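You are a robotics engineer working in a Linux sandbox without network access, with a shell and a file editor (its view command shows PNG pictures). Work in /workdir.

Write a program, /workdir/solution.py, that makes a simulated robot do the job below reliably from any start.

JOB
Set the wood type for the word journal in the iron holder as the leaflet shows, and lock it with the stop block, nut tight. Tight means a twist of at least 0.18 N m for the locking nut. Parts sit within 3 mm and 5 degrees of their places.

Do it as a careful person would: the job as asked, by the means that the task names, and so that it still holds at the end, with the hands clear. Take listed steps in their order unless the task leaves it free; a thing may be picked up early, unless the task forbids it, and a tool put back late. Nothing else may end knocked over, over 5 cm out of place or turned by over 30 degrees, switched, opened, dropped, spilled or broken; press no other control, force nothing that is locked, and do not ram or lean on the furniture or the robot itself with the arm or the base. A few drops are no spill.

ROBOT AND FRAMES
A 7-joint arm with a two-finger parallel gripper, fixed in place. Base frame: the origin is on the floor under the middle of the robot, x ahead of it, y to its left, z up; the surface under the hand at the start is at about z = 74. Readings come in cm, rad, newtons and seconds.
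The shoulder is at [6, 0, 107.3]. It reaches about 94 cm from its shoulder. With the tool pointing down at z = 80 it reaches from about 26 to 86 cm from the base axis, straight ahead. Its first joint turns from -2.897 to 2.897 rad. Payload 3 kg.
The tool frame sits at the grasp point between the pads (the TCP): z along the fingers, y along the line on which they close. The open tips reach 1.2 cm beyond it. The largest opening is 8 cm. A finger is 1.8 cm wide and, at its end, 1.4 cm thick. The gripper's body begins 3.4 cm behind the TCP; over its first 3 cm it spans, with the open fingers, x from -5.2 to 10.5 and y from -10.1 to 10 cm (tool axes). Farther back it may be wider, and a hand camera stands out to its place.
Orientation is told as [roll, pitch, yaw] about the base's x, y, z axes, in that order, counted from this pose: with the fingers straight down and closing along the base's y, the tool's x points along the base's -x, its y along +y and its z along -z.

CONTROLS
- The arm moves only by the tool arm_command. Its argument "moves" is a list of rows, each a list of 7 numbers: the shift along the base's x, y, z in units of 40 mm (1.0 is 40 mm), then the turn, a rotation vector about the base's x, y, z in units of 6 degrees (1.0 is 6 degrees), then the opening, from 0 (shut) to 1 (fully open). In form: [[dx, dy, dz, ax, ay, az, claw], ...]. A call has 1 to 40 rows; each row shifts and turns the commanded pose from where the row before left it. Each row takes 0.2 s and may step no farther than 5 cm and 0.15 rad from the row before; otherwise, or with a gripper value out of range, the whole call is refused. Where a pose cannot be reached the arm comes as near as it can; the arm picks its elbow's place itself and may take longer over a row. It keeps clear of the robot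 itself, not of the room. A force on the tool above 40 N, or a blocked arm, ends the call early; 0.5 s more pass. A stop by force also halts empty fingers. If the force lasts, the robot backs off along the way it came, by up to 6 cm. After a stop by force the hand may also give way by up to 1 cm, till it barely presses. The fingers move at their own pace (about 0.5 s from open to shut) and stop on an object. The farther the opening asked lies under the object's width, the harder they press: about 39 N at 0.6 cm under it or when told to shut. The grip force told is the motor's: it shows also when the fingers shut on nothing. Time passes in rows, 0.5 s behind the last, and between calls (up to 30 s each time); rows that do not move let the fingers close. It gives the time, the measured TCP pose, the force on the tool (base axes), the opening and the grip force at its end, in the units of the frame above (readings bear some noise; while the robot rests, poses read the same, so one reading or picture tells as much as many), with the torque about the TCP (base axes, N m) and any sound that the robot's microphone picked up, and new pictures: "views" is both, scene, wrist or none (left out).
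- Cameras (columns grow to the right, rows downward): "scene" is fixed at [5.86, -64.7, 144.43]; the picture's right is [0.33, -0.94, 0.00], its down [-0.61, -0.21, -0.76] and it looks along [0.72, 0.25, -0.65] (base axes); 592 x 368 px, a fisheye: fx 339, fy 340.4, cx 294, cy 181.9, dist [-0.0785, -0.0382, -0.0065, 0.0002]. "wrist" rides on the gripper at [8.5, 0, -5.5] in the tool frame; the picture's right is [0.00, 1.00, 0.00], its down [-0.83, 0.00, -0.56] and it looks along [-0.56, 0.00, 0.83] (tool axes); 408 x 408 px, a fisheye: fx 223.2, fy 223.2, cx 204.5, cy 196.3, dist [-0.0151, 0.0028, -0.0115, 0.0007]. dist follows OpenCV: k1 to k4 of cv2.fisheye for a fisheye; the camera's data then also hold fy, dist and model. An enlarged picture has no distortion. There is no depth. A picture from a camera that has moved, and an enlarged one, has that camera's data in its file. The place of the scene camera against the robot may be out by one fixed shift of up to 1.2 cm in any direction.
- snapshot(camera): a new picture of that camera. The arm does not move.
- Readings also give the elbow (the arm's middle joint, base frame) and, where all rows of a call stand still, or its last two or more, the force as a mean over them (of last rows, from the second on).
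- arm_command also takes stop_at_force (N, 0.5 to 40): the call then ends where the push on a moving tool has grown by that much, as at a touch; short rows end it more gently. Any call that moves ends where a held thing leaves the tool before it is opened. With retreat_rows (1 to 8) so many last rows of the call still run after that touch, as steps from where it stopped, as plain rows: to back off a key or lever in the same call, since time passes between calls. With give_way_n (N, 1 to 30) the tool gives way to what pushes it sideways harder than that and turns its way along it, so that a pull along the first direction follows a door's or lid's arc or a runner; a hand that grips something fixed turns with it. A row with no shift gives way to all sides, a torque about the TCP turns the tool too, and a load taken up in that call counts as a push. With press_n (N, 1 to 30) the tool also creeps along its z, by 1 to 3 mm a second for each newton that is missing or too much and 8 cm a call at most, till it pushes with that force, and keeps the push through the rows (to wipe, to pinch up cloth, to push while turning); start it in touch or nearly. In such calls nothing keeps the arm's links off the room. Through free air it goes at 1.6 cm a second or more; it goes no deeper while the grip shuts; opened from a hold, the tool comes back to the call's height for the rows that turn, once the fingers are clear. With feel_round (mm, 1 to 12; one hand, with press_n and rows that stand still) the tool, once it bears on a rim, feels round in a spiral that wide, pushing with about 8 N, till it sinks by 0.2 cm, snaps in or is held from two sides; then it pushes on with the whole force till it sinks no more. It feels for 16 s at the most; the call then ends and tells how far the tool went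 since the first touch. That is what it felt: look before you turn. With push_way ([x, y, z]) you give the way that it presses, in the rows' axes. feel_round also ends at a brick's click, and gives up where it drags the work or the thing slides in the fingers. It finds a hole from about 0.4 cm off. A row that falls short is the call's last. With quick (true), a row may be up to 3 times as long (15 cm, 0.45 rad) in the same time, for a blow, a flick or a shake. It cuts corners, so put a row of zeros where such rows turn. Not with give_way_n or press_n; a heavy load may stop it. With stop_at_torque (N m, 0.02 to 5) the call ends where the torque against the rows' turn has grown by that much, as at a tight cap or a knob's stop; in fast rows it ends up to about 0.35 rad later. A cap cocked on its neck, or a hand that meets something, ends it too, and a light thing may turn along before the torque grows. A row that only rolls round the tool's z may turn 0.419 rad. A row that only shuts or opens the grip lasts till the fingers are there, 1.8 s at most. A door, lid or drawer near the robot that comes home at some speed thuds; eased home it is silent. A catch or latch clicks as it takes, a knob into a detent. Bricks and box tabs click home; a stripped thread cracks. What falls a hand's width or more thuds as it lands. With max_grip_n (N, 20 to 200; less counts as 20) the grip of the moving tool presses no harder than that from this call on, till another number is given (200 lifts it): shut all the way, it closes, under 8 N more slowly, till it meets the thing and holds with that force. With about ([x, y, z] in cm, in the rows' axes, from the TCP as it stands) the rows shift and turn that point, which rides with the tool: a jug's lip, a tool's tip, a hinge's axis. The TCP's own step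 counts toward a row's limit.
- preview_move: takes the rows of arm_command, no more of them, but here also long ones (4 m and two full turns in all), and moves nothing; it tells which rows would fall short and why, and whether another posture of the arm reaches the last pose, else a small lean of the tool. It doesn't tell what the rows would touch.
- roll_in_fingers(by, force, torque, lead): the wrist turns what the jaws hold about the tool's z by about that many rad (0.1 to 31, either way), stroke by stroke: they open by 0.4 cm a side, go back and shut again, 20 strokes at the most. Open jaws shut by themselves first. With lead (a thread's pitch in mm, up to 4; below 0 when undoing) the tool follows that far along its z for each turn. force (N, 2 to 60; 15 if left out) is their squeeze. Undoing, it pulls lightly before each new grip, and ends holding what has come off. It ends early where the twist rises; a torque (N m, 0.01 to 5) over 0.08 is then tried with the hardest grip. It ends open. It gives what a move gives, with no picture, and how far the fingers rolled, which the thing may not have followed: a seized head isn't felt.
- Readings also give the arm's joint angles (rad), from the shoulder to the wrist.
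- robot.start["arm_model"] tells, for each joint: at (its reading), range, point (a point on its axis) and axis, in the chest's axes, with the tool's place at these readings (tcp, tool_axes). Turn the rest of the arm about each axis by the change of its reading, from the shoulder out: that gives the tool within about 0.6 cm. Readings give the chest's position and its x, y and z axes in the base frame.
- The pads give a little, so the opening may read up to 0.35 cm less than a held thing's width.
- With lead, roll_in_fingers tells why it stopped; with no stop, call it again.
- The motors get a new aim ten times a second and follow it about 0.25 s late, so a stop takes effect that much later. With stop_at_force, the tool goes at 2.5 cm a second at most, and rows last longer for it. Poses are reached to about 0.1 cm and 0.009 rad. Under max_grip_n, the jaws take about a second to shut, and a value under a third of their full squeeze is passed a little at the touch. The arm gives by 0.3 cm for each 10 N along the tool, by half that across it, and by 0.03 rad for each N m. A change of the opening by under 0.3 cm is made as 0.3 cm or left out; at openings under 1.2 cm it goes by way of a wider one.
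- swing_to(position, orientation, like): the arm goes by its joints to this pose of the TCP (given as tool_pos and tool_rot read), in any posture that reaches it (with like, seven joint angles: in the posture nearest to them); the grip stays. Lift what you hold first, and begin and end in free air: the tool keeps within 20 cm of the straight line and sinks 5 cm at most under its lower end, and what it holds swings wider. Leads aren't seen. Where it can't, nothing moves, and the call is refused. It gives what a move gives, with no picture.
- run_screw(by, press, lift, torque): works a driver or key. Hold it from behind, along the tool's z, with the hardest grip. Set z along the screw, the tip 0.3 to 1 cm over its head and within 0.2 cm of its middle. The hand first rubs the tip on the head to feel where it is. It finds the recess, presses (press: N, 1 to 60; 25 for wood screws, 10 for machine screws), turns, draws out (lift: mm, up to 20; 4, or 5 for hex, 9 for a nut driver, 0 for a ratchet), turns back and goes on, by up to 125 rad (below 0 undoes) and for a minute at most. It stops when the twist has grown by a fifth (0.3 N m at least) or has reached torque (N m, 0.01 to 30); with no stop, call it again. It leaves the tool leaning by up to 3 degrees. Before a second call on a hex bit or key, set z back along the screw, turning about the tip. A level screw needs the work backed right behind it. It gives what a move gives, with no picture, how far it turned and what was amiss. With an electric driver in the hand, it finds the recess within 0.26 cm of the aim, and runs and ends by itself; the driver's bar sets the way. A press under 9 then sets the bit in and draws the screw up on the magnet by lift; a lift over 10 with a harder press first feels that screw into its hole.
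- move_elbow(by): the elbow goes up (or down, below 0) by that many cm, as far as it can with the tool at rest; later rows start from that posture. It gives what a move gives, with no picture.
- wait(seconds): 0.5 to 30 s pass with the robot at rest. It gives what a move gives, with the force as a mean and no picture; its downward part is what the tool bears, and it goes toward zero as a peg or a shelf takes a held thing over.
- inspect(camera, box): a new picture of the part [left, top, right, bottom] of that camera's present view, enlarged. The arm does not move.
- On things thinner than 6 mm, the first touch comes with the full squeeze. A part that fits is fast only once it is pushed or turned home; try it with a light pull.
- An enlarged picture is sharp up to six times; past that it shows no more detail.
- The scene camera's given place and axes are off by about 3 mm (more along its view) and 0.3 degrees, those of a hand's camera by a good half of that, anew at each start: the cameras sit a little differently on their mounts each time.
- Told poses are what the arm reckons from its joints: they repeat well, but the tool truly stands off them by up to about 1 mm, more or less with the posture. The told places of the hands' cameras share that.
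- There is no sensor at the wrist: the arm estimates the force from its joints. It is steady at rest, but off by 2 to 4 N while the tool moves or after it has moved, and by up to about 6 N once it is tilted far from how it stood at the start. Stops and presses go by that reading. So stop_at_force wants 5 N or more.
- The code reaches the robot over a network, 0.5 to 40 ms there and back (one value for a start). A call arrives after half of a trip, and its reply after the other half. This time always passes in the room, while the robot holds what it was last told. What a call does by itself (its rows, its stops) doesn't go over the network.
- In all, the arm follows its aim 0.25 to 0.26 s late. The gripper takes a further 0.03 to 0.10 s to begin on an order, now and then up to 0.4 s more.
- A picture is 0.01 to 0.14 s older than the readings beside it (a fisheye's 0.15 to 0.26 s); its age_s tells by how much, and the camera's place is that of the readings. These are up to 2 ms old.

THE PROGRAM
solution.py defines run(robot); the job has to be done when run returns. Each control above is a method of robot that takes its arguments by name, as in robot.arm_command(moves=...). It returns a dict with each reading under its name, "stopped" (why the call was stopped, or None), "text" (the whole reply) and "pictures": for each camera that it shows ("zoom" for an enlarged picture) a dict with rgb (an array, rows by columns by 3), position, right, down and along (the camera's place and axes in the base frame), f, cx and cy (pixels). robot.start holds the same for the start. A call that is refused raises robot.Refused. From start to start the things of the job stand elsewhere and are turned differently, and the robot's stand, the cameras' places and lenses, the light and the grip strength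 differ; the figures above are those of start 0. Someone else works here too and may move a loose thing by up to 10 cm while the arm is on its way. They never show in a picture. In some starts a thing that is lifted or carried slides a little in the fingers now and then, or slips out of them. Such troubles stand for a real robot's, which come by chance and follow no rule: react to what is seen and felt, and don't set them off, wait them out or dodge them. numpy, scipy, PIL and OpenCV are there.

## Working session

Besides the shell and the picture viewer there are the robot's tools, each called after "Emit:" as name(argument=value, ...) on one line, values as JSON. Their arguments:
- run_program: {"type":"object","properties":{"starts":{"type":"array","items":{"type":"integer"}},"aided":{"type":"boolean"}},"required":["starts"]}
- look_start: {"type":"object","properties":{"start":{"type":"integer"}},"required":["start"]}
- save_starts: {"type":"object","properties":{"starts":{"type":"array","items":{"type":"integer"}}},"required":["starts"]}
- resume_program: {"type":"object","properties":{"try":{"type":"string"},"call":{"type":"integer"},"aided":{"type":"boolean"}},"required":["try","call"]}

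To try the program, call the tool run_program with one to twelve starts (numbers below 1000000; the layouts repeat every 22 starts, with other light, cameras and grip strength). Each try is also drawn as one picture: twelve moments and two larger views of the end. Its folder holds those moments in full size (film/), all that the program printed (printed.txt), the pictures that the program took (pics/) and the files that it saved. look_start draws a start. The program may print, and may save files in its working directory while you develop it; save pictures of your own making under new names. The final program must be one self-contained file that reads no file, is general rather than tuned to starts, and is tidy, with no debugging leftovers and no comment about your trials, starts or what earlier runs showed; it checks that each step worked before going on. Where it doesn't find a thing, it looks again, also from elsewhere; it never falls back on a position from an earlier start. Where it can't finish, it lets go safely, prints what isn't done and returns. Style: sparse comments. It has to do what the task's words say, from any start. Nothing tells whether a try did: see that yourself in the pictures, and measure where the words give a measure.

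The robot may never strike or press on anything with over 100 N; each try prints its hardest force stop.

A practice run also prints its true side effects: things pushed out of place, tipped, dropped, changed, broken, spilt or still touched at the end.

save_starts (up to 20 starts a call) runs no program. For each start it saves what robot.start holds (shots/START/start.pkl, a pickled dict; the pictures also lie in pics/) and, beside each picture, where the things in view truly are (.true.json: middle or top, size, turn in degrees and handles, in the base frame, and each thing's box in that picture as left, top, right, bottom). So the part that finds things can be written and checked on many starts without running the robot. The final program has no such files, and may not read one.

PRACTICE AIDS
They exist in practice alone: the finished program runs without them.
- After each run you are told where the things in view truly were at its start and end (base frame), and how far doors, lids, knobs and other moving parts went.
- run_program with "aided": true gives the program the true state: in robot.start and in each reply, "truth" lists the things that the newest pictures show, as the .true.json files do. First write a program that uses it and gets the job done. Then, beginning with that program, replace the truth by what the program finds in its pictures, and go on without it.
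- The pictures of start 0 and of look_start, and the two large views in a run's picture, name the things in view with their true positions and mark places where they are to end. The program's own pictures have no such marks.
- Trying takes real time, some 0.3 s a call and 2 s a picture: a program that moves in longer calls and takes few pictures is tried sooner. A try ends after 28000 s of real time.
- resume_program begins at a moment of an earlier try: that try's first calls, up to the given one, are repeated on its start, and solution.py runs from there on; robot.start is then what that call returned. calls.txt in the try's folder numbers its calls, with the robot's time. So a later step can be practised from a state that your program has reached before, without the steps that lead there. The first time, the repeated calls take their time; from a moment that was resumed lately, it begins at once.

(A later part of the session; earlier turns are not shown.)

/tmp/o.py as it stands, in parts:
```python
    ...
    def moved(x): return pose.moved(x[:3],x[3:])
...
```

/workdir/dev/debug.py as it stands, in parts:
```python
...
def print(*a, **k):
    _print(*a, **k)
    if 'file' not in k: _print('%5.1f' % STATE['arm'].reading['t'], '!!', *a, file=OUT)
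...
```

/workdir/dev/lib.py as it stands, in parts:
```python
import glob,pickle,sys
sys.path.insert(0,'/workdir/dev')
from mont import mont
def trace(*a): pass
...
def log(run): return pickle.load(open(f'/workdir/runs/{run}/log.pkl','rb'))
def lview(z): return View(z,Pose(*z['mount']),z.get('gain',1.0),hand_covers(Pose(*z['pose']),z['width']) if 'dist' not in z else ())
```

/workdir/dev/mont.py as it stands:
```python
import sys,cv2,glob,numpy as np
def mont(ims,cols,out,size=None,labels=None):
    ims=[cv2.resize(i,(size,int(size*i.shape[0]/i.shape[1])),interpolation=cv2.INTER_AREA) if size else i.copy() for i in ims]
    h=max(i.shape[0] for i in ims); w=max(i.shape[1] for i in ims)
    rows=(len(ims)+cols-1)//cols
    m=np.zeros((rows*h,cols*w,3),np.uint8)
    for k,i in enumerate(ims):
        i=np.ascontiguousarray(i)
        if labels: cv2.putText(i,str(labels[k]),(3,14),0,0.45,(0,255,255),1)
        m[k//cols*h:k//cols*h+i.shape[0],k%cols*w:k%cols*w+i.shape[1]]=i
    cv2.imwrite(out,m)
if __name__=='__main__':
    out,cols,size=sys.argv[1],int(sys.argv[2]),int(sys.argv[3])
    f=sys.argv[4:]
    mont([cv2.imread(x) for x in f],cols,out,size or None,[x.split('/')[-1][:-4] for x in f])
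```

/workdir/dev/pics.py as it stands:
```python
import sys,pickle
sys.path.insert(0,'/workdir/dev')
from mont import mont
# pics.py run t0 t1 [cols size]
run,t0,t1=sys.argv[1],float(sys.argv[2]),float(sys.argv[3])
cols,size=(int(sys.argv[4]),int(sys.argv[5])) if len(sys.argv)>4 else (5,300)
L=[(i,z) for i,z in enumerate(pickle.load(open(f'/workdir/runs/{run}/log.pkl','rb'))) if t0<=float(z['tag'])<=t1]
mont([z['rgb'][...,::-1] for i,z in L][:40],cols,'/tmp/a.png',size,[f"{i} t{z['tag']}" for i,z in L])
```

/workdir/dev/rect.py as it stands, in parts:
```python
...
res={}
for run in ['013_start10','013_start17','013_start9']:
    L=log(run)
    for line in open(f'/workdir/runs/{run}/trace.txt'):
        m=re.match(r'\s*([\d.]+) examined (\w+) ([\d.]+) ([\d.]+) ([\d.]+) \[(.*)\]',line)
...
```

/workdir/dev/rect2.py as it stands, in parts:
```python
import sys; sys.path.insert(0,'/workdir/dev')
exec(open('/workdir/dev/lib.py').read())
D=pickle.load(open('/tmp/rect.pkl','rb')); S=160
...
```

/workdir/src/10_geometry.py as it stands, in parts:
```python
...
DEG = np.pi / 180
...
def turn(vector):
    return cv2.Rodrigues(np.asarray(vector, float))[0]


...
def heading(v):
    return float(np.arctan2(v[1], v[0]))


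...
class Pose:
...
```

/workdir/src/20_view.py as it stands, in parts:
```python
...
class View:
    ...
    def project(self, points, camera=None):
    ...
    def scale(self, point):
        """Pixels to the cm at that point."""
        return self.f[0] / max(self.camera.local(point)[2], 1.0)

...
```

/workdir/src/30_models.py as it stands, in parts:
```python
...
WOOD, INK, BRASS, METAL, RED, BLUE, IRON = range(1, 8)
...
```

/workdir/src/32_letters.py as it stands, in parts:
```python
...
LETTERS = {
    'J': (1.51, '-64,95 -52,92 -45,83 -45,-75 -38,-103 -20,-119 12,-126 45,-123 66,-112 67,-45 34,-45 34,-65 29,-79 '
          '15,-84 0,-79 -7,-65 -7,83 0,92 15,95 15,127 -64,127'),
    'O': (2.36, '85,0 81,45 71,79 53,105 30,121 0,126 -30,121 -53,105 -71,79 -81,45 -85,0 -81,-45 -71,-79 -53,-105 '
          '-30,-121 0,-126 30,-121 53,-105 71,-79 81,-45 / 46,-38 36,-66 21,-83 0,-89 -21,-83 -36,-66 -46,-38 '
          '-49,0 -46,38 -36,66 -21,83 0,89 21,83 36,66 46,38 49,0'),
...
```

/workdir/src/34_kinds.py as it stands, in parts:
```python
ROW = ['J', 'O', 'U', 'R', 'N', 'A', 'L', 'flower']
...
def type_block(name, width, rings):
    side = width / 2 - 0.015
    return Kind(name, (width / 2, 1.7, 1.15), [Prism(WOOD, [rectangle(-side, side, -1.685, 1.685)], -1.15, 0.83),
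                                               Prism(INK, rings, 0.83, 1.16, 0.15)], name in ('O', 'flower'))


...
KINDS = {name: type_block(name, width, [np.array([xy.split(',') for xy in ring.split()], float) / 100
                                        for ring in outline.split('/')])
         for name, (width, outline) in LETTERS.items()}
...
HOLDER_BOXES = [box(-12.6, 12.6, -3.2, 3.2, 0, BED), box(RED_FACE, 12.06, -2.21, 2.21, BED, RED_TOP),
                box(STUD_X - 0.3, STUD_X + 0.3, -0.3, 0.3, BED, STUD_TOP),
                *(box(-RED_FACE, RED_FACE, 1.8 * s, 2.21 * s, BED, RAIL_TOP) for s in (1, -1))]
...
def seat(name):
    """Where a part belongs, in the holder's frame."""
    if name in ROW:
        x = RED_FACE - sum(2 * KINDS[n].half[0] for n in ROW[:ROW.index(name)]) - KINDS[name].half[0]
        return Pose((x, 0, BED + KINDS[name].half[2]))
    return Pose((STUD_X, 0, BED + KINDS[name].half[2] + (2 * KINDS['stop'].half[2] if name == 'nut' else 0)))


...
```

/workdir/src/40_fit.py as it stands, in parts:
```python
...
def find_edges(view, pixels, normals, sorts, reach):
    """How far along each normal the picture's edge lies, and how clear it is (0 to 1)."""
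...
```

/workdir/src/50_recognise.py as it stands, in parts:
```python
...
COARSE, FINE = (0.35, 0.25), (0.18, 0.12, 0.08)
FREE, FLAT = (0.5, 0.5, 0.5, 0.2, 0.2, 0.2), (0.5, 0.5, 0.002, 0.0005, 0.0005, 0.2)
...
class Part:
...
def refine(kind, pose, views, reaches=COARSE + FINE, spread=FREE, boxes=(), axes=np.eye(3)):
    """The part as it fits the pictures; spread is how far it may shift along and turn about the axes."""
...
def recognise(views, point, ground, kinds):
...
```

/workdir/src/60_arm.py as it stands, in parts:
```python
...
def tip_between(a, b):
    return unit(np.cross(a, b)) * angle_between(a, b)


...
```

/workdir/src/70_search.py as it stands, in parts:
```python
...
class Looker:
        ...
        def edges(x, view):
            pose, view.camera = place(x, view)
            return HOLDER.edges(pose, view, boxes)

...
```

View /tmp/a.png

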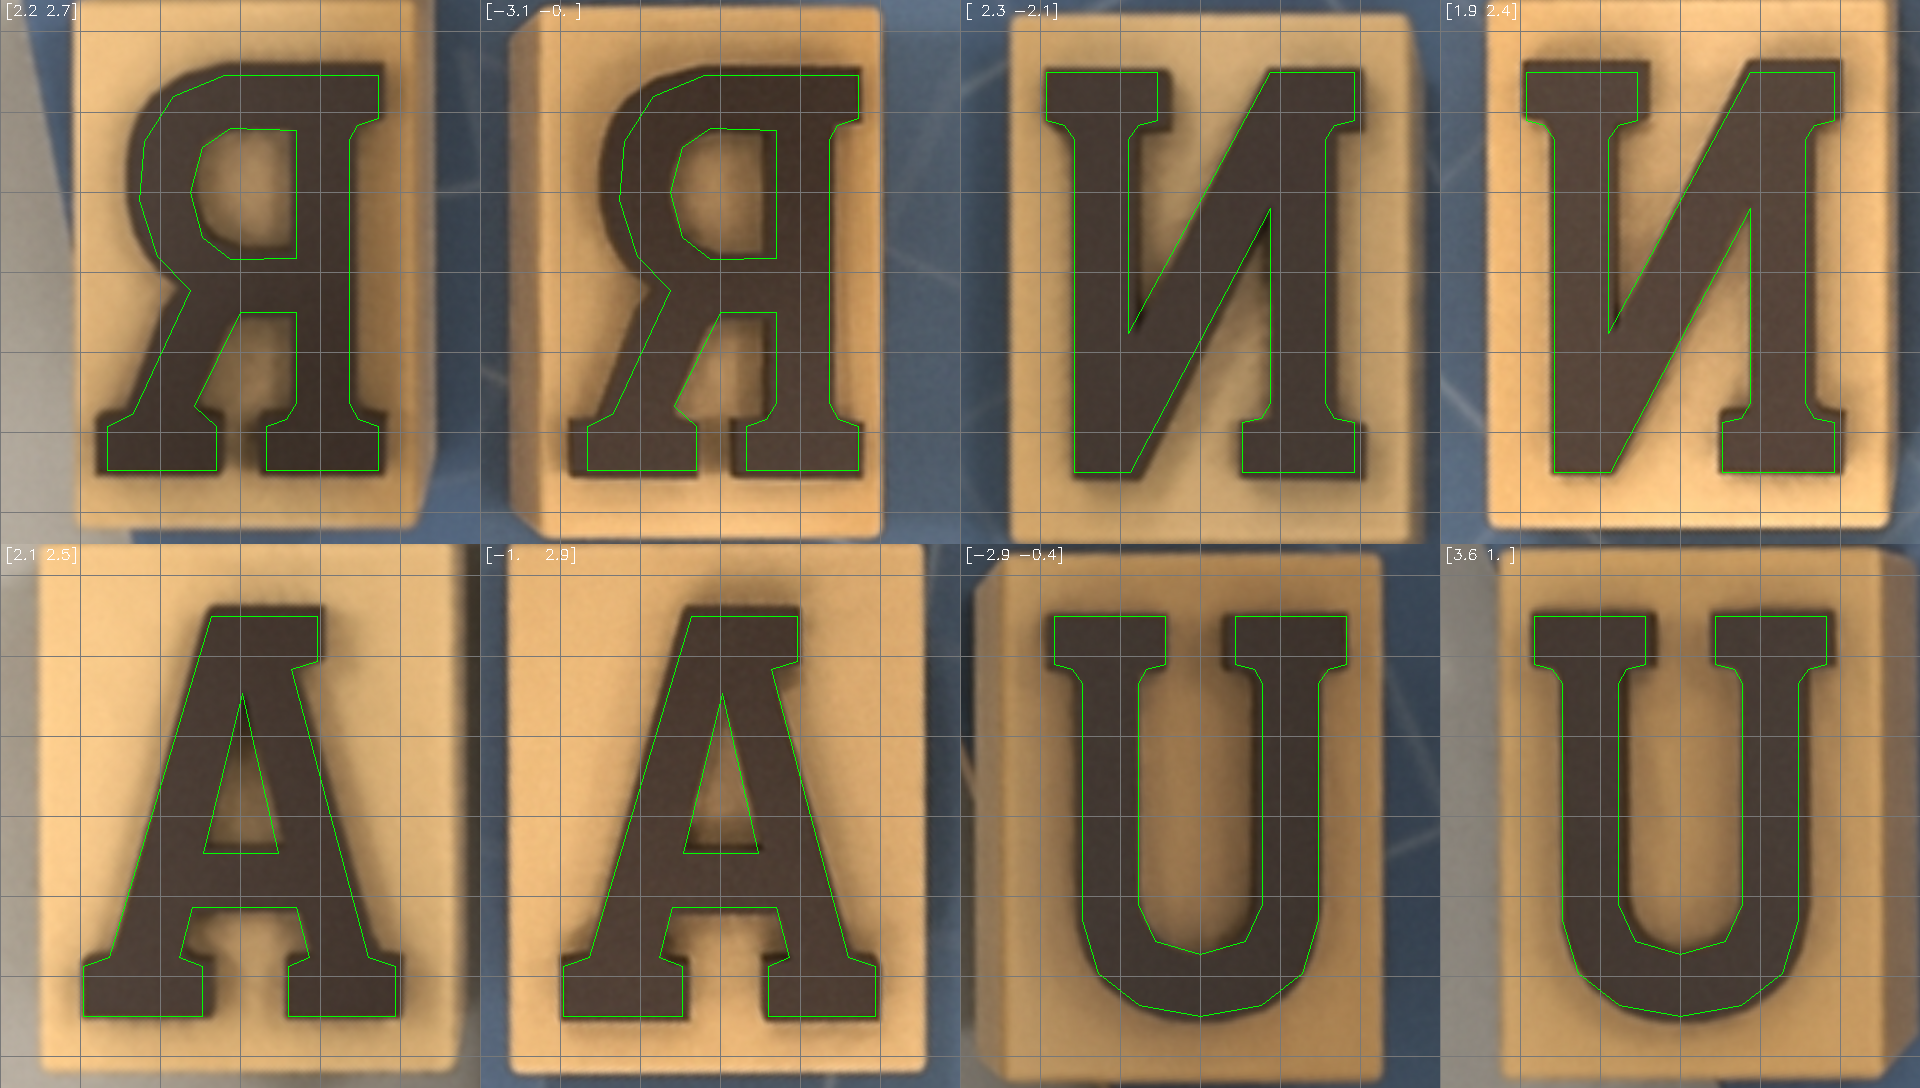

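```bash
cd /workdir && cp -r src src_bak2 && cat > dev/fitletters.py <<'EOF'
import sys; sys.path.insert(0,'/workdir/dev')
exec(open('/workdir/dev/lib.py').read())
import re
NEW={
'J':'-67,93 -48,93 -48,-75 -40,-103 -20,-122 12,-129 45,-125 69,-114 69,-43 31,-43 31,-65 27,-78 13,-84 -2,-78 -6,-65 -6,93 17,93 17,128 -67,128',
'O':LETTERS['O'][1],
'U':'-94,93 -76,93 -76,-62 -67,-98 -40,-121 0,-128 40,-121 67,-98 76,-62 76,93 94,93 94,128 18,128 18,93 36,93 36,-55 25,-79 0,-87 -25,-79 -36,-55 -36,93 -18,93 -18,128 -94,128',
'R':'-5,128 -38,120 -62,96 -70,58 -62,18 -38,-10 -67,-92 -89,-92 -89,-128 -13,-128 -13,-92 -28,-92 0,-26 32,-26 32,-92 13,-92 13,-128 89,-128 89,-92 71,-92 71,93 89,93 89,128 / 32,90 32,11 -4,11 -24,24 -30,50 -24,78 -4,90',
'N':'-98,93 -80,93 -80,-128 -42,-128 42,30 42,-93 24,-93 24,-128 98,-128 98,-93 80,-93 80,93 98,93 98,128 42,128 -42,-30 -42,93 -23,93 -23,128 -98,128',
'A':'-84,-92 -100,-92 -100,-128 -22,-128 -22,-92 -39,-92 -30,-59 33,-59 42,-92 27,-92 27,-128 100,-128 100,-92 84,-92 33,93 49,93 49,128 -20,128 / 1,66 22,-22 -22,-22',
'L':'-5,93 13,93 13,-90 -40,-90 -40,-48 -75,-48 -75,-128 73,-128 73,-93 54,-93 54,93 73,93 73,128 -5,128',
'E':'-66,56 -34,56 -34,90 16,90 16,21 -52,21 -52,-16 16,-16 16,-90 -38,-90 -38,-56 -71,-56 -71,-128 73,-128 73,-93 55,-93 55,93 73,93 73,128 -66,128',
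'T':'-80,53 -47,53 -47,90 -20,90 -20,-93 -42,-93 -42,-128 42,-128 42,-93 20,-93 20,90 47,90 47,53 80,53 80,128 -80,128'}
def parse(s): return [np.array([xy.split(',') for xy in r.split()],float)/100 for r in s.split('/')]
res={}
for run in ['013_start10','013_start17','013_start9']:
    L=log(run)
    for line in open(f'/workdir/runs/{run}/trace.txt'):
        m=re.match(r'\s*([\d.]+) saw 1 \S+ (\w+) ([\d.]+) ([\d.]+) \[(.*)\]',line)
        if not m or m[2] not in NEW or float(m[4])>3: continue
        t=float(m[1]); p=np.array(eval(m[5])); p[2]=76.05 if p[2]>75.7 else 75.15
        zs=[lview(z) for z in L if abs(float(z['tag'])-t)<=0.51 and 'dist' not in z]
        zs=[v for v in zs if v.scale(p)>30 and np.linalg.norm(v.project(p)-v.centre)<2*v.scale(p)]
        if not zs: continue
        v=zs[0]
        r=recognise([v],p,p[2]-1.15,[KINDS[m[2]]])[0]
        R=turn(tip_between(r.pose.R[:,2],Z))@r.pose.R
        part=refine(r.kind,Pose((*r.pose.p[:2],p[2]),R),[v],COARSE+FINE,FLAT)
        res.setdefault(m[2],[]).append([v,part])
out={}
for n,l in res.items():
    rings=parse(NEW[n]); r0=np.vstack(rings); old=np.mean([p.support for v,p in l])
    for it in range(5):
        kind=type_block(n,LETTERS[n][0],rings); V=np.vstack(rings)
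        nxt=np.concatenate([np.roll(np.arange(len(r)),-1)+o for r,o in zip(rings,np.r_[0,np.cumsum([len(r) for r in rings])])])
        A,b,w=[],[],[]
        for e in l:
            v=e[0]; e[1]=part=refine(kind,e[1].pose,[v],FINE,FLAT)
            P,N,S=kind.shape.edges(part.pose,v); k=S==INK; P,N,S=P[k],N[k],S[k]
            at=v.project(part.pose(P)); sc=v.scale(part.pose.p); off,clear=find_edges(v,at,N,S,0.1*sc)
            J=np.column_stack([((v.project(part.pose(P+1e-3*d))-at)*N).sum(1)/1e-3 for d in (X,Y)])/sc
            for p,j,o,c in zip(P,J,off/sc,clear):
                d=V[nxt]-V; s=np.clip(((p[:2]-V)*d).sum(1)/(d*d).sum(1),0,1); i=np.linalg.norm(V+s[:,None]*d-p[:2],axis=1).argmin()
                row=np.zeros_like(V); row[i]+=(1-s[i])*j; row[nxt[i]]+=s[i]*j
                A.append(row.ravel()); b.append(o); w.append(c/(1+(o/0.04)**2))
        A,b,w=map(np.array,(A,b,w)); w=w/0.03**2/len(l)*2
        lam=1/0.03**2
        step=np.linalg.solve((A.T*w)@A+lam*np.eye(V.size),(A.T*w)@b-lam*(V-r0).ravel())
        V=V+step.reshape(-1,2); rings=np.split(V,np.cumsum([len(r) for r in rings])[:-1])
    out[n]=' / '.join(' '.join('%d,%d'%tuple(np.round(q*100)) for q in r) for r in rings)
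    print(n,len(l),round(old,2),round(np.mean([p.support for v,p in l]),2),out[n])
pickle.dump(out,open('/tmp/letters.pkl','wb'))
EOF
python3 dev/fitletters.py
```

```text
(no output)
```

```bash
cd /workdir && cat > /tmp/t.py <<'EOF'
exec(open('/workdir/dev/lib.py').read())
L=log('013_start17')
for z in L[:40]:
    v=lview(z); print(z['tag'],z['rgb'].shape,round(float(v.f[0])),np.round(v.centre),'dist' in z)
EOF
python3 /tmp/t.py | head -40
```

```text
2 (408, 408, 3) 223 [204. 196.] True
4 (408, 408, 3) 95 [204. 204.] False
4 (408, 408, 3) 373 [204. 335.] False
8 (408, 408, 3) 682 [209. 206.] False
10 (408, 408, 3) 682 [206. 205.] False
16 (408, 408, 3) 681 [202. 208.] False
19 (408, 408, 3) 330 [207. 207.] False
21 (408, 408, 3) 331 [205. 204.] False
24 (408, 408, 3) 293 [203. 296.] False
24 (408, 408, 3) 1509 [574.  25.] False
24 (408, 408, 3) 1433 [285. 416.] False
24 (408, 408, 3) 1370 [782. 244.] False
30 (408, 408, 3) 292 [205. 298.] False
30 (408, 408, 3) 1522 [296. -16.] False
30 (408, 408, 3) 1486 [438. 213.] False
35 (408, 408, 3) 292 [207. 298.] False
35 (408, 408, 3) 1252 [762. 407.] False
35 (408, 408, 3) 1442 [672. 178.] False
38 (408, 408, 3) 292 [203. 298.] False
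40 (408, 408, 3) 292 [207. 298.] False
40 (408, 408, 3) 1522 [469. -31.] False
43 (408, 408, 3) 294 [204. 296.] False
43 (408, 408, 3) 1421 [ 83. 422.] False
48 (408, 408, 3) 292 [205. 298.] False
48 (408, 408, 3) 1454 [224. 354.] False
48 (408, 408, 3) 1116 [-174.  704.] False
48 (408, 408, 3) 876 [100. 898.] False
48 (408, 408, 3) 856 [ 20. 871.] False
65 (408, 408, 3) 292 [207. 298.] False
65 (408, 408, 3) 1283 [ -1. 583.] False
68 (408, 408, 3) 846 [204. 389.] False
68 (408, 408, 3) 273 [204. 294.] False
73 (408, 408, 3) 769 [206. 247.] False
82 (408, 408, 3) 626 [206.  -8.] False
82 (408, 408, 3) 386 [207. 192.] False
98 (408, 408, 3) 771 [213. 235.] False
101 (408, 408, 3) 844 [204. 397.] False
101 (408, 408, 3) 270 [204. 298.] False
104 (408, 408, 3) 781 [208. 222.] False
115 (408, 408, 3) 636 [206. -31.] False
```

```bash
cd /workdir && sed -i 's/v.project(p)-v.centre)<2\*v.scale(p)/v.project(p)-204)<1.5*v.scale(p)/' dev/fitletters.py && python3 dev/fitletters.py
```

```text
A 6 0.83 0.92 -83,-92 -100,-92 -100,-128 -20,-128 -20,-92 -39,-92 -30,-62 34,-61 42,-92 27,-92 27,-129 100,-129 100,-92 84,-92 33,93 50,93 50,129 -21,129 / 3,67 26,-21 -24,-21
O 6 0.85 0.94 87,0 84,45 73,80 55,106 31,123 0,130 -31,124 -55,107 -74,80 -84,46 -88,0 -84,-46 -73,-80 -55,-107 -31,-123 0,-129 31,-124 55,-107 73,-80 84,-45 / 44,-38 35,-66 21,-83 0,-88 -21,-83 -35,-66 -44,-38 -48,0 -45,38 -36,66 -21,82 0,88 20,82 35,65 44,38 48,0
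T 2 0.83 0.91 -81,56 -48,56 -47,90 -21,89 -21,-92 -44,-93 -44,-130 43,-129 43,-93 20,-93 18,90 46,89 47,56 79,57 78,129 -82,128
R 4 0.72 0.95 -5,129 -39,122 -65,98 -72,58 -64,17 -42,-10 -72,-90 -90,-92 -90,-129 -13,-129 -13,-92 -30,-91 -2,-29 32,-29 31,-92 12,-92 12,-129 90,-129 90,-92 73,-92 72,93 89,93 89,129 / 32,88 32,12 -3,13 -23,25 -30,50 -24,78 -4,88
N 6 0.8 0.94 -99,93 -83,93 -82,-129 -43,-129 40,33 42,-92 23,-92 23,-128 100,-129 100,-92 83,-92 83,93 99,93 99,129 41,130 -40,-32 -42,92 -23,92 -22,129 -99,129
L 11 0.85 0.94 -5,93 14,93 14,-86 -39,-86 -39,-48 -74,-48 -75,-129 74,-130 74,-93 55,-93 55,92 73,92 73,128 -5,129
E 3 0.81 0.95 -68,58 -34,58 -34,88 15,86 16,23 -55,23 -54,-19 15,-20 17,-88 -39,-87 -40,-57 -74,-57 -73,-130 73,-130 72,-94 56,-94 56,93 72,93 72,128 -70,128
U 15 0.84 0.94 -94,93 -76,93 -75,-62 -67,-97 -39,-121 0,-130 41,-123 68,-99 77,-62 77,92 94,92 94,129 18,128 18,93 37,93 37,-55 25,-79 0,-86 -25,-78 -38,-55 -37,92 -19,92 -19,128 -94,128
J 6 0.89 0.93 -65,93 -48,93 -47,-75 -39,-103 -20,-123 12,-130 45,-126 66,-114 66,-43 32,-42 32,-65 28,-79 13,-85 -2,-78 -6,-65 -7,92 17,93 17,129 -65,129
```

```bash
cd /workdir && cat > src/32_letters.py <<'EOF'
# Width of each block, and the outline of its mirrored letter as x,y in tenths of a mm.
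LETTERS = {
    'J': (1.51, '-65,93 -48,93 -48,-75 -39,-103 -20,-123 12,-130 45,-126 66,-114 66,-43 32,-43 32,-65 28,-79 13,-85 '
                '-2,-78 -7,-65 -7,93 17,93 17,129 -65,129'),
    'O': (2.36, '88,0 84,45 73,80 55,107 31,123 0,130 -31,123 -55,107 -73,80 -84,45 -88,0 -84,-45 -73,-80 -55,-107 '
                '-31,-123 0,-130 31,-123 55,-107 73,-80 84,-45 / 44,-38 35,-66 21,-83 0,-88 -21,-83 -35,-66 -44,-38 '
                '-48,0 -44,38 -35,66 -21,83 0,88 21,83 35,66 44,38 48,0'),
    'U': (2.47, '-94,93 -76,93 -76,-62 -67,-98 -40,-122 0,-130 40,-122 67,-98 76,-62 76,93 94,93 94,129 18,129 18,93 '
                '37,93 37,-55 25,-79 0,-86 -25,-79 -37,-55 -37,93 -18,93 -18,129 -94,129'),
    'R': (2.21, '-5,129 -39,122 -65,98 -72,58 -64,17 -42,-10 -73,-92 -90,-92 -90,-129 -13,-129 -13,-92 -30,-92 -2,-29 '
                '32,-29 32,-92 12,-92 12,-129 90,-129 90,-92 72,-92 72,93 90,93 90,129 / 32,88 32,12 -3,12 -23,25 '
                '-30,50 -24,78 -4,88'),
    'N': (2.57, '-99,93 -83,93 -83,-129 -42,-129 41,33 41,-93 23,-93 23,-129 99,-129 99,-93 83,-93 83,93 99,93 99,129 '
                '42,129 -41,-33 -41,93 -23,93 -23,129 -99,129'),
    'A': (2.67, '-83,-92 -100,-92 -100,-129 -20,-129 -20,-92 -39,-92 -30,-61 34,-61 42,-92 27,-92 27,-129 100,-129 '
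                '100,-92 84,-92 33,93 50,93 50,129 -21,129 / 3,67 26,-21 -24,-21'),
    'L': (1.90, '-5,93 14,93 14,-86 -39,-86 -39,-48 -74,-48 -74,-129 73,-129 73,-93 55,-93 55,93 73,93 73,129 -5,129'),
    'E': (1.80, '-69,58 -34,58 -34,87 16,87 16,22 -54,22 -54,-20 16,-20 16,-87 -40,-87 -40,-57 -73,-57 -73,-129 '
                '73,-129 73,-93 56,-93 56,93 73,93 73,129 -69,129'),
    'T': (2.09, '-80,56 -47,56 -47,89 -20,89 -20,-93 -43,-93 -43,-129 43,-129 43,-93 20,-93 20,89 47,89 47,56 80,56 '
                '80,129 -80,129'),
}
EOF
cat > /tmp/t.py <<'EOF'
exec(open('/workdir/dev/lib.py').read())
import re
for run in ['013_start17','013_start10','013_start9']:
    L=log(run); seated={}; out=[]
    for line in open(f'/workdir/runs/{run}/trace.txt'):
        m=re.match(r'\s*([\d.]+) seated (\w+) ([\d.]+) \[(.*?)\]',line)
        if not m or m[2] not in ROW: continue
        t=float(m[1]); n=m[2]; seated[n]=1
        zs=[z for z in L if abs(float(z['tag'])-t)<=0.51 and 'dist' not in z]
        H=Pose(*zs[-1]['holder']); p=H(seat(n).p)
        zs=[lview(z) for z in zs]; v=min([v for v in zs if v.scale(p)>25],key=lambda v:np.linalg.norm(v.project(p)-204))
        others=[b.at(H) for b in HOLDER_BOXES+[Part(KINDS[k],seat(k)).box for k in seated if k!=n]]
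        def f(k,spin=0): return max(refine(KINDS[k],H@seat(n).moved(-d*X,Z*spin),[v],spread=FLAT,boxes=others).support for d in (0,.4))
        out.append('%s %s>%.2f(%.2f,%.2f)'%(n,m[3],f(n),f(n,np.pi),max(f(k) for k in LETTERS if k!=n)))
    print(run,*out)
EOF
python3 /tmp/t.py
```

```text
013_start17 J 0.77>0.77(0.51,0.48) J 0.7>0.70(0.43,0.48) O 0.77>0.78(0.78,0.53) O 0.59>0.63(0.63,0.42) U 0.78>0.80(0.55,0.50) U 0.63>0.67(0.43,0.42) R 0.55>0.74(0.43,0.47) R 0.5>0.70(0.35,0.49) N 0.73>0.76(0.71,0.46) N 0.59>0.67(0.64,0.38) A 0.74>0.79(0.38,0.42) J 0.56>0.61(0.36,0.40) O 0.61>0.70(0.70,0.36) U 0.58>0.83(0.50,0.54) R 0.4>0.80(0.43,0.49) N 0.48>0.67(0.64,0.32) A 0.55>0.67(0.26,0.31) A 0.56>0.64(0.25,0.31) L 0.7>0.73(0.32,0.50) L 0.63>0.72(0.37,0.49) flower 0.69>0.69(0.69,0.34) J 0.56>0.59(0.43,0.43) O 0.63>0.63(0.63,0.32) U 0.65>0.72(0.48,0.49) R 0.42>0.75(0.45,0.53) N 0.52>0.82(0.77,0.39) A 0.47>0.66(0.19,0.24) L 0.46>0.59(0.26,0.41) flower 0.61>0.60(0.60,0.28) flower 0.48>0.47(0.47,0.21)
013_start10 J 0.58>0.51(0.33,0.41) J 0.62>0.63(0.41,0.43) O 0.74>0.70(0.70,0.49) J 0.67>0.72(0.36,0.44) O 0.6>0.81(0.81,0.44) J 0.62>0.68(0.34,0.42) O 0.54>0.65(0.65,0.51) J 0.6>0.68(0.32,0.41) O 0.52>0.64(0.64,0.50) J 0.57>0.67(0.30,0.40) O 0.52>0.64(0.64,0.52) J 0.59>0.69(0.31,0.42) O 0.55>0.65(0.65,0.52) J 0.6>0.69(0.38,0.46) O 0.54>0.64(0.64,0.52) J 0.62>0.68(0.34,0.45) O 0.53>0.64(0.64,0.51) J 0.62>0.67(0.36,0.42) O 0.53>0.64(0.64,0.48) O 0.61>0.63(0.63,0.40) U 0.75>0.76(0.52,0.48) U 0.62>0.66(0.42,0.42) R 0.53>0.71(0.40,0.45) R 0.52>0.70(0.33,0.48) N 0.71>0.72(0.67,0.44) N 0.65>0.68(0.64,0.38) A 0.67>0.72(0.31,0.36) J 0.54>0.58(0.38,0.48) O 0.6>0.69(0.69,0.35) U 0.68>0.78(0.50,0.56) R 0.42>0.70(0.38,0.46) N 0.46>0.58(0.55,0.29) A 0.59>0.75(0.25,0.31) J 0.56>0.57(0.37,0.48) O 0.66>0.73(0.73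,0.43) U 0.64>0.80(0.50,0.57) R 0.45>0.73(0.41,0.49) N 0.42>0.59(0.56,0.31) A 0.6>0.74(0.25,0.31) A 0.57>0.63(0.22,0.32) L 0.7>0.76(0.35,0.52) L 0.57>0.66(0.31,0.43) flower 0.61>0.62(0.62,0.24) flower 0.52>0.52(0.52,0.21)
013_start9 J 0.78>0.78(0.48,0.48) J 0.68>0.69(0.40,0.47) O 0.76>0.78(0.78,0.54) O 0.62>0.52(0.52,0.35) U 0.63>0.68(0.49,0.42) U 0.66>0.70(0.44,0.37) R 0.62>0.80(0.49,0.52) R 0.44>0.66(0.33,0.48) N 0.75>0.78(0.73,0.53) N 0.62>0.56(0.52,0.34) A 0.6>0.59(0.32,0.31) A 0.6>0.66(0.28,0.34) L 0.69>0.75(0.35,0.51) L 0.61>0.70(0.35,0.46) flower 0.69>0.70(0.70,0.31) flower 0.51>0.50(0.50,0.23)
```

```bash
cd /workdir && cat dev/rec.py | head -40; cat > /tmp/t.py <<'EOF'
exec(open('/workdir/dev/lib.py').read())
import re
for run in ['013_start17','013_start10','013_start9']:
    L=log(run)
    for line in open(f'/workdir/runs/{run}/trace.txt'):
        m=re.match(r'\s*([\d.]+) saw 1 \S+ (\w+) ([\d.]+) ([\d.]+) \[(.*)\]',line)
        if not m or m[2]!='N': continue
        t=float(m[1]); p=np.array(eval(m[5]))
        zs=[lview(z) for z in L if abs(float(z['tag'])-t)<=0.51 and 'dist' not in z]
        v=[v for v in zs if v.scale(p)>30 and np.linalg.norm(v.project(p)-204)<1.5*v.scale(p)][0]
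        r=recognise([v],p,p[2]-1.15,list(KINDS.values()))
        print(run,round(np.linalg.norm(v.camera.p-p)),[(q.kind.name,round(q.score,3),round(q.support,3),round(heading(q.pose.R[:,0])/DEG)) for q in r[:4]])
EOF
python3 /tmp/t.py
```

```text
exec(open('/workdir/dev/lib.py').read())
import time
cv2.setNumThreads(1)
M=pickle.load(open('/tmp/mounts.pkl','rb')); LL=logs()
mode=sys.argv[1]; rng=np.random.default_rng(0); ims=[];lab=[];rows=[]
for s,L in LL.items():
    if len(sys.argv)>2 and s not in sys.argv[2:]: continue
    gain=gainof(L); T=L[-1]['truth']
    for n,t in T.items():
        if 'block' not in n and 'nut' not in n: continue
        Z_=[z for z in L if z['tag']==mode+' '+n]
        if not Z_: continue
        V=[mkview(z,M[s][1],gain) for z in Z_][:(2 if mode=='near' else 1)]
        t0=time.time(); pt=np.array(t['centre'])+rng.normal(0,.3,3)*[1,1,0]
        R=recognise(V,pt,t['foot_top_z'][0],list(KINDS.values()))
        if not R: print(s,n,'NONE'); ims.append(V[0].rgb[...,::-1]); lab.append(s+n); continue
        b=R[0]; k=short(n)
        dy=np.degrees(wrap(heading(b.pose.R[:,0])-t['yaw']*DEG))
        if b.kind.two_way: dy=(dy+90)%180-90
        if k=='nut' or t['tilt']>60: dy=0
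        other=[p for p in R if p.kind is not b.kind or (not b.kind.two_way and (p.pose.R*b.pose.R).sum(0).min()<.5) or (k=='stop' and abs(p.pose.R[:,0]@b.pose.R[:,0])<.5) or (k=='nut' and p.pose.R[:,2]@b.pose.R[:,2]<.9)]
        mg=b.score-(other[0].score if other else 0); e=b.pose.p-t['centre']; dt=b.tilt/DEG-t['tilt']
        bad=b.kind.name!=k or abs(dy)>4 or np.abs(e).max()>(.45 if mode=='far' else .3) or abs(dt)>5 or b.score<.68 or mg<.008
        rows.append([b.score,b.support,*e,dy,dt,time.time()-t0])
        if bad:
            print(s,k,'T',t['tilt'],'->',b.kind.name,'sc %.2f sup %.2f mg %.3f'%(b.score,b.support,mg),other[0].kind.name if other else '',e.round(2),'dy %.1f dt %.1f'%(dy,dt))
            ims.append(draw(V[0],b.kind.shape,b.pose)); lab.append(s+' '+k+'>'+b.kind.name)
rows=np.array(rows); print(len(rows),'median',np.median(rows,0).round(2),'p90abs',np.percentile(abs(rows),90,axis=0).round(2),'mean t',rows[:,-1].mean())
if ims: mont(ims[:40],8,f'/tmp/{mode}.png',240,lab)
013_start17 34 [('N', np.float64(0.85), np.float64(0.947), -134), ('N', np.float64(0.824), np.float64(0.909), 46), ('N', np.float64(0.824), np.float64(0.909), 46), ('U', np.float64(0.605), np.float64(0.661), 46)]
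013_start17 20 [('N', np.float64(0.889), np.float64(0.95), -134), ('N', np.float64(0.863), np.float64(0.919), 46), ('N', np.float64(0.863), np.float64(0.919), 46), ('U', np.float64(0.605), np.float64(0.657), -134)]
013_start10 35 [('N', np.float64(0.87), np.float64(0.95), -31), ('N', np.float64(0.845), np.float64(0.917), 149), ('N', np.float64(0.845), np.float64(0.917), 149), ('U', np.float64(0.625), np.float64(0.663), 148)]
013_start10 20 [('N', np.float64(0.894), np.float64(0.956), -31), ('N', np.float64(0.868), np.float64(0.926), 149), ('N', np.float64(0.868), np.float64(0.925), 149), ('U', np.float64(0.617), np.float64(0.682), -31)]
013_start9 34 [('N', np.float64(0.889), np.float64(0.955), 151), ('N', np.float64(0.864), np.float64(0.926), -29), ('N', np.float64(0.864), np.float64(0.925), -29), ('U', np.float64(0.644), np.float64(0.67), 151)]
013_start9 20 [('N', np.float64(0.886), np.float64(0.935), 151), ('N', np.float64(0.86), np.float64(0.905), -29), ('N', np.float64(0.86), np.float64(0.906), -29), ('U', np.float64(0.582), np.float64(0.625), 151)]
```

```bash
cd /workdir && nproc && (python3 dev/rec.py far > /tmp/far.txt 2>&1 & python3 dev/rec.py near > /tmp/near.txt 2>&1; wait; cat /tmp/far.txt /tmp/near.txt); sed -n 110,135p runs/013_start10/trace.txt | cut -c1-150; head -5 runs/013_start10/trace.txt;  sed -n 150,200p runs/013_start17/trace.txt | cut -c1-150
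```

```text
2
13 stop block NONE
16 O T 90 -> R sc 0.84 sup 0.81 mg 0.003 R [ 0.06 -0.08  0.32] dy 0.0 dt 0.5
16 nut T 48 -> nut sc 0.67 sup 0.82 mg 0.316 nut [ 0.28  0.12 -0.46] dy 0.0 dt -0.3
23 stop T 0 -> stop sc 0.90 sup 0.90 mg 0.236 stop [ 0.12  0.3  -0.52] dy 0.5 dt 0.9
23 nut T 0 -> nut sc 0.82 sup 0.80 mg 0.046 nut [ 0.23  0.15 -0.09] dy 0.0 dt 19.2
26 E T 0 -> E sc 0.69 sup 0.68 mg 0.123 L [0.16 0.19 0.17] dy -0.2 dt 19.3
27 U T 90 -> A sc 0.92 sup 0.91 mg 0.006 U [-0.16 -0.05  0.13] dy 0.0 dt -3.0
28 N T 90 -> T sc 0.77 sup 0.59 mg 0.019 T [ 0.04  0.02 -0.12] dy 0.0 dt -0.9
28 stop T 0 -> stop sc 0.90 sup 0.90 mg 0.073 stop [ 0.32  0.12 -0.65] dy 0.2 dt 0.9
33 J T 22 -> J sc 0.79 sup 0.75 mg 0.188 J [ 0.36  0.43 -0.68] dy -0.1 dt -0.7
42 R T 90 -> T sc 0.78 sup 0.75 mg 0.000 T [-0.47 -0.33  0.33] dy 0.0 dt 87.5
123 median [ 0.86  0.9  -0.01 -0.01  0.01  0.    0.42  0.64] p90abs [0.9  0.95 0.17 0.16 0.31 0.58 1.25 4.83] mean t 1.5268547244188262
16 nut T 48 -> nut sc 0.67 sup 0.61 mg 0.356 nut [ 0.43  0.08 -0.44] dy 0.0 dt 1.0
27 U T 90 -> U sc 0.91 sup 0.85 mg 0.004 N [-0.08 -0.07 -0.02] dy 0.0 dt 0.0
28 N T 90 -> O sc 0.85 sup 0.74 mg 0.056 R [-0.02  0.04 -0.1 ] dy 0.0 dt 1.9
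28 nut T 0 -> nut sc 0.73 sup 0.76 mg 0.095 nut [ 0.07  0.04 -0.15] dy 0.0 dt 5.1
37 J T 90 -> J sc 0.66 sup 0.69 mg 0.049 J [0.11 0.05 0.08] dy 0.0 dt -1.9
124 median [ 0.86  0.9   0.01  0.   -0.05  0.    0.33  0.73] p90abs [0.9  0.94 0.1  0.12 0.15 0.59 0.84 3.67] mean t 1.1824704274054496
315.5 in hand 0.51 [-0.0,0.04,-0.03] [0.03,-0.41,-0.01]
315.5 holder 0.18 [0.01,0.11] -0.05
315.5 !! While setting the U block: the holder is not where it was.
321.5 put [0.07,-0.01,0.08] [0.1,1.3,3.1] None [17.96,-6.42,2.29]
328.2 holder 0.55 [-0.1,-0.07] 0.12
329.9 seated J 0.62 [-0.1,-0.06,0.0] [0.0,0.0,1.15]
329.9 seated O 0.53 [-0.1,-0.15,0.0] [-0.0,0.0,2.82]
331.9 saw 1 [17.97,-6.4,1.25] U 0.87 1.15 [56.44,-19.15,76.11]
331.9 examined U 0.87 0.85 0.0 [56.44,-19.16,76.05]
331.9 square 0.08 4.97
336.7 hover 0.91 [-0.42,0.05,-0.0]
341.5 gripped 3.33 3.39 [-0.01,0.0,-0.06] [-0.2,0.3,-1.1]
345.6 in hand 0.49 [0.05,0.05,0.07] [0.03,-0.63,-0.01]
345.6 holder 0.36 [-0.02,0.24] 0.02
349.7 down [0.0,0.0] [-0.01,-0.02,0.86] [0.3,0.5,1.3] True
351.2 down [0.0,0.0] [0.02,-0.0,0.84] [0.6,0.2,1.9] True
353.9 down [0.0,0.09] [-0.01,0.15,0.85] [-0.2,-2.2,2.2] True
358.9 down [0.0,-0.09] [0.04,-0.05,0.85] [0.1,1.2,0.3] True
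364.8 down [-0.2,0.17] [-0.16,0.27,0.87] [-0.5,-0.3,0.1] True
370.4 down [-0.2,-0.17] [-0.21,-0.11,0.84] [-0.2,0.1,-0.5] True
370.4 !! While setting the U block: it does not go down into its place.
378.3 put [-0.0,0.01,0.01] [-0.8,-0.1,1.5] None [17.93,-6.66,2.31]
385.0 holder 0.53 [-0.07,-0.3] 0.07
399.7 holder 0.59 [0.34,-0.19] 0.08 [-0.23,-0.22,-0.12] [0.03,-0.02,-0.14]
402.1 seated J 0.62 [-0.06,-0.02,0.0] [0.0,0.0,-0.62]
402.1 seated O 0.53 [-0.1,-0.05,0.0] [-0.0,0.0,0.5]
  4.6 holder 0.54 [-0.02,0.12] 0.12
 16.4 holder 0.36 [-0.06,-0.12] -0.03 [-0.02,-0.09,0.04] [-0.04,0.07,0.02]
 21.3 leaflet [[-23.91,19.09,-0.77],[25.16,19.39,-0.77],[0.54,33.51,23.9]]
 23.9 saw 1 [-34.75,-0.63,0.8] A 0.86 1.67 [62.8,33.67,75.12]
 23.9 saw 1 [-21.15,-3.65,0.8] O 0.85 0.13 [58.85,19.72,75.95]
434.8 seated N 0.52 [0.05,-0.02,0.0] [-0.0,0.0,-2.39]
434.8 seated A 0.47 [0.07,-0.04,0.0] [-0.0,0.0,-0.78]
434.8 seated L 0.46 [0.07,-0.02,0.0] [-0.0,0.0,-1.78]
434.8 seated flower 0.61 [0.08,0.03,0.0] [0.0,-0.0,-1.06]
437.8 saw 1 [-24.01,-6.5,1.1] stop 0.96 0.79 [56.09,22.33,75.71]
440.9 saw 2 [-23.91,-6.48,0.88] stop 0.94 0.97 [56.09,22.32,75.78]
440.9 examined stop 0.94 0.94 0.97 [56.09,22.32,75.78]
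440.9 square 0.01 4.97
445.3 hover 0.94 [-0.01,0.07,-0.06]
450.0 gripped 3.38 3.41 [0.04,0.02,0.05] [0.6,-1.2,1.3]
453.9 in hand 0.92 [-0.05,-0.04,0.05] [-0.1,0.5,0.05]
453.9 holder 0.37 [-0.0,0.01] 0.01
463.3 down [0.0,0.0] [-0.01,-0.01,1.58] [0.3,-0.4,0.7] True
464.8 down [0.0,0.0] [-0.01,0.0,1.58] [-0.2,0.0,1.6] True
471.9 down [-0.1,0.0] [-0.14,-0.02,-0.05] [0.3,-1.4,-0.6] False
475.9 seated flower 0.48 [0.05,0.04,0.0] [0.0,0.0,0.07]
475.9 seated stop 0.78 [0.05,0.02,-0.0] [-0.0,0.0,0.78]
478.1 saw 1 [8.94,12.88,0.65] nut 0.87 5.45 [75.38,-10.43,75.58]
484.1 saw 2 [8.9,12.75,0.68] nut 0.8 1.93 [75.34,-10.48,75.57]
484.1 examined nut 0.8 0.77 1.93 [75.34,-10.48,75.57]
484.1 square 0.07 4.16
489.2 hover 0.89 [0.05,0.01,-0.05]
493.9 gripped 2.52 2.56 [0.01,-0.06,0.05] [-1.5,-1.8,1.7]
499.0 in hand 0.85 [0.05,-0.03,-0.01] [0.0,-0.0,0.0]
499.0 holder 0.38 [-0.0,-0.0] 0.02
502.8 down [0.0,0.0] [-0.05,-0.03,0.06] [-0.6,-1.6,1.0] True
565.2 rolled 0.25 19.55 3.94 None
635.7 rolled -0.01 18.85 3.97 None
      stopped: the twist at the wrist rose to the torque asked for [0.5, -0.1, -0.8] call 410
679.5 rolled 0.02 3.63 3.75 the twist at the wrist rose to the torque asked for
682.0 seated nut 0.88 [0.02,-0.05,-0.0] [0.0,-0.0,-0.01]
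683.6 !! The type is set and locked.
calls 414 pics 138 real 760
```

```bash
cd /workdir && python3 dev/pics.py 013_start17 47 49 5 380
```

```text
(no output)
```

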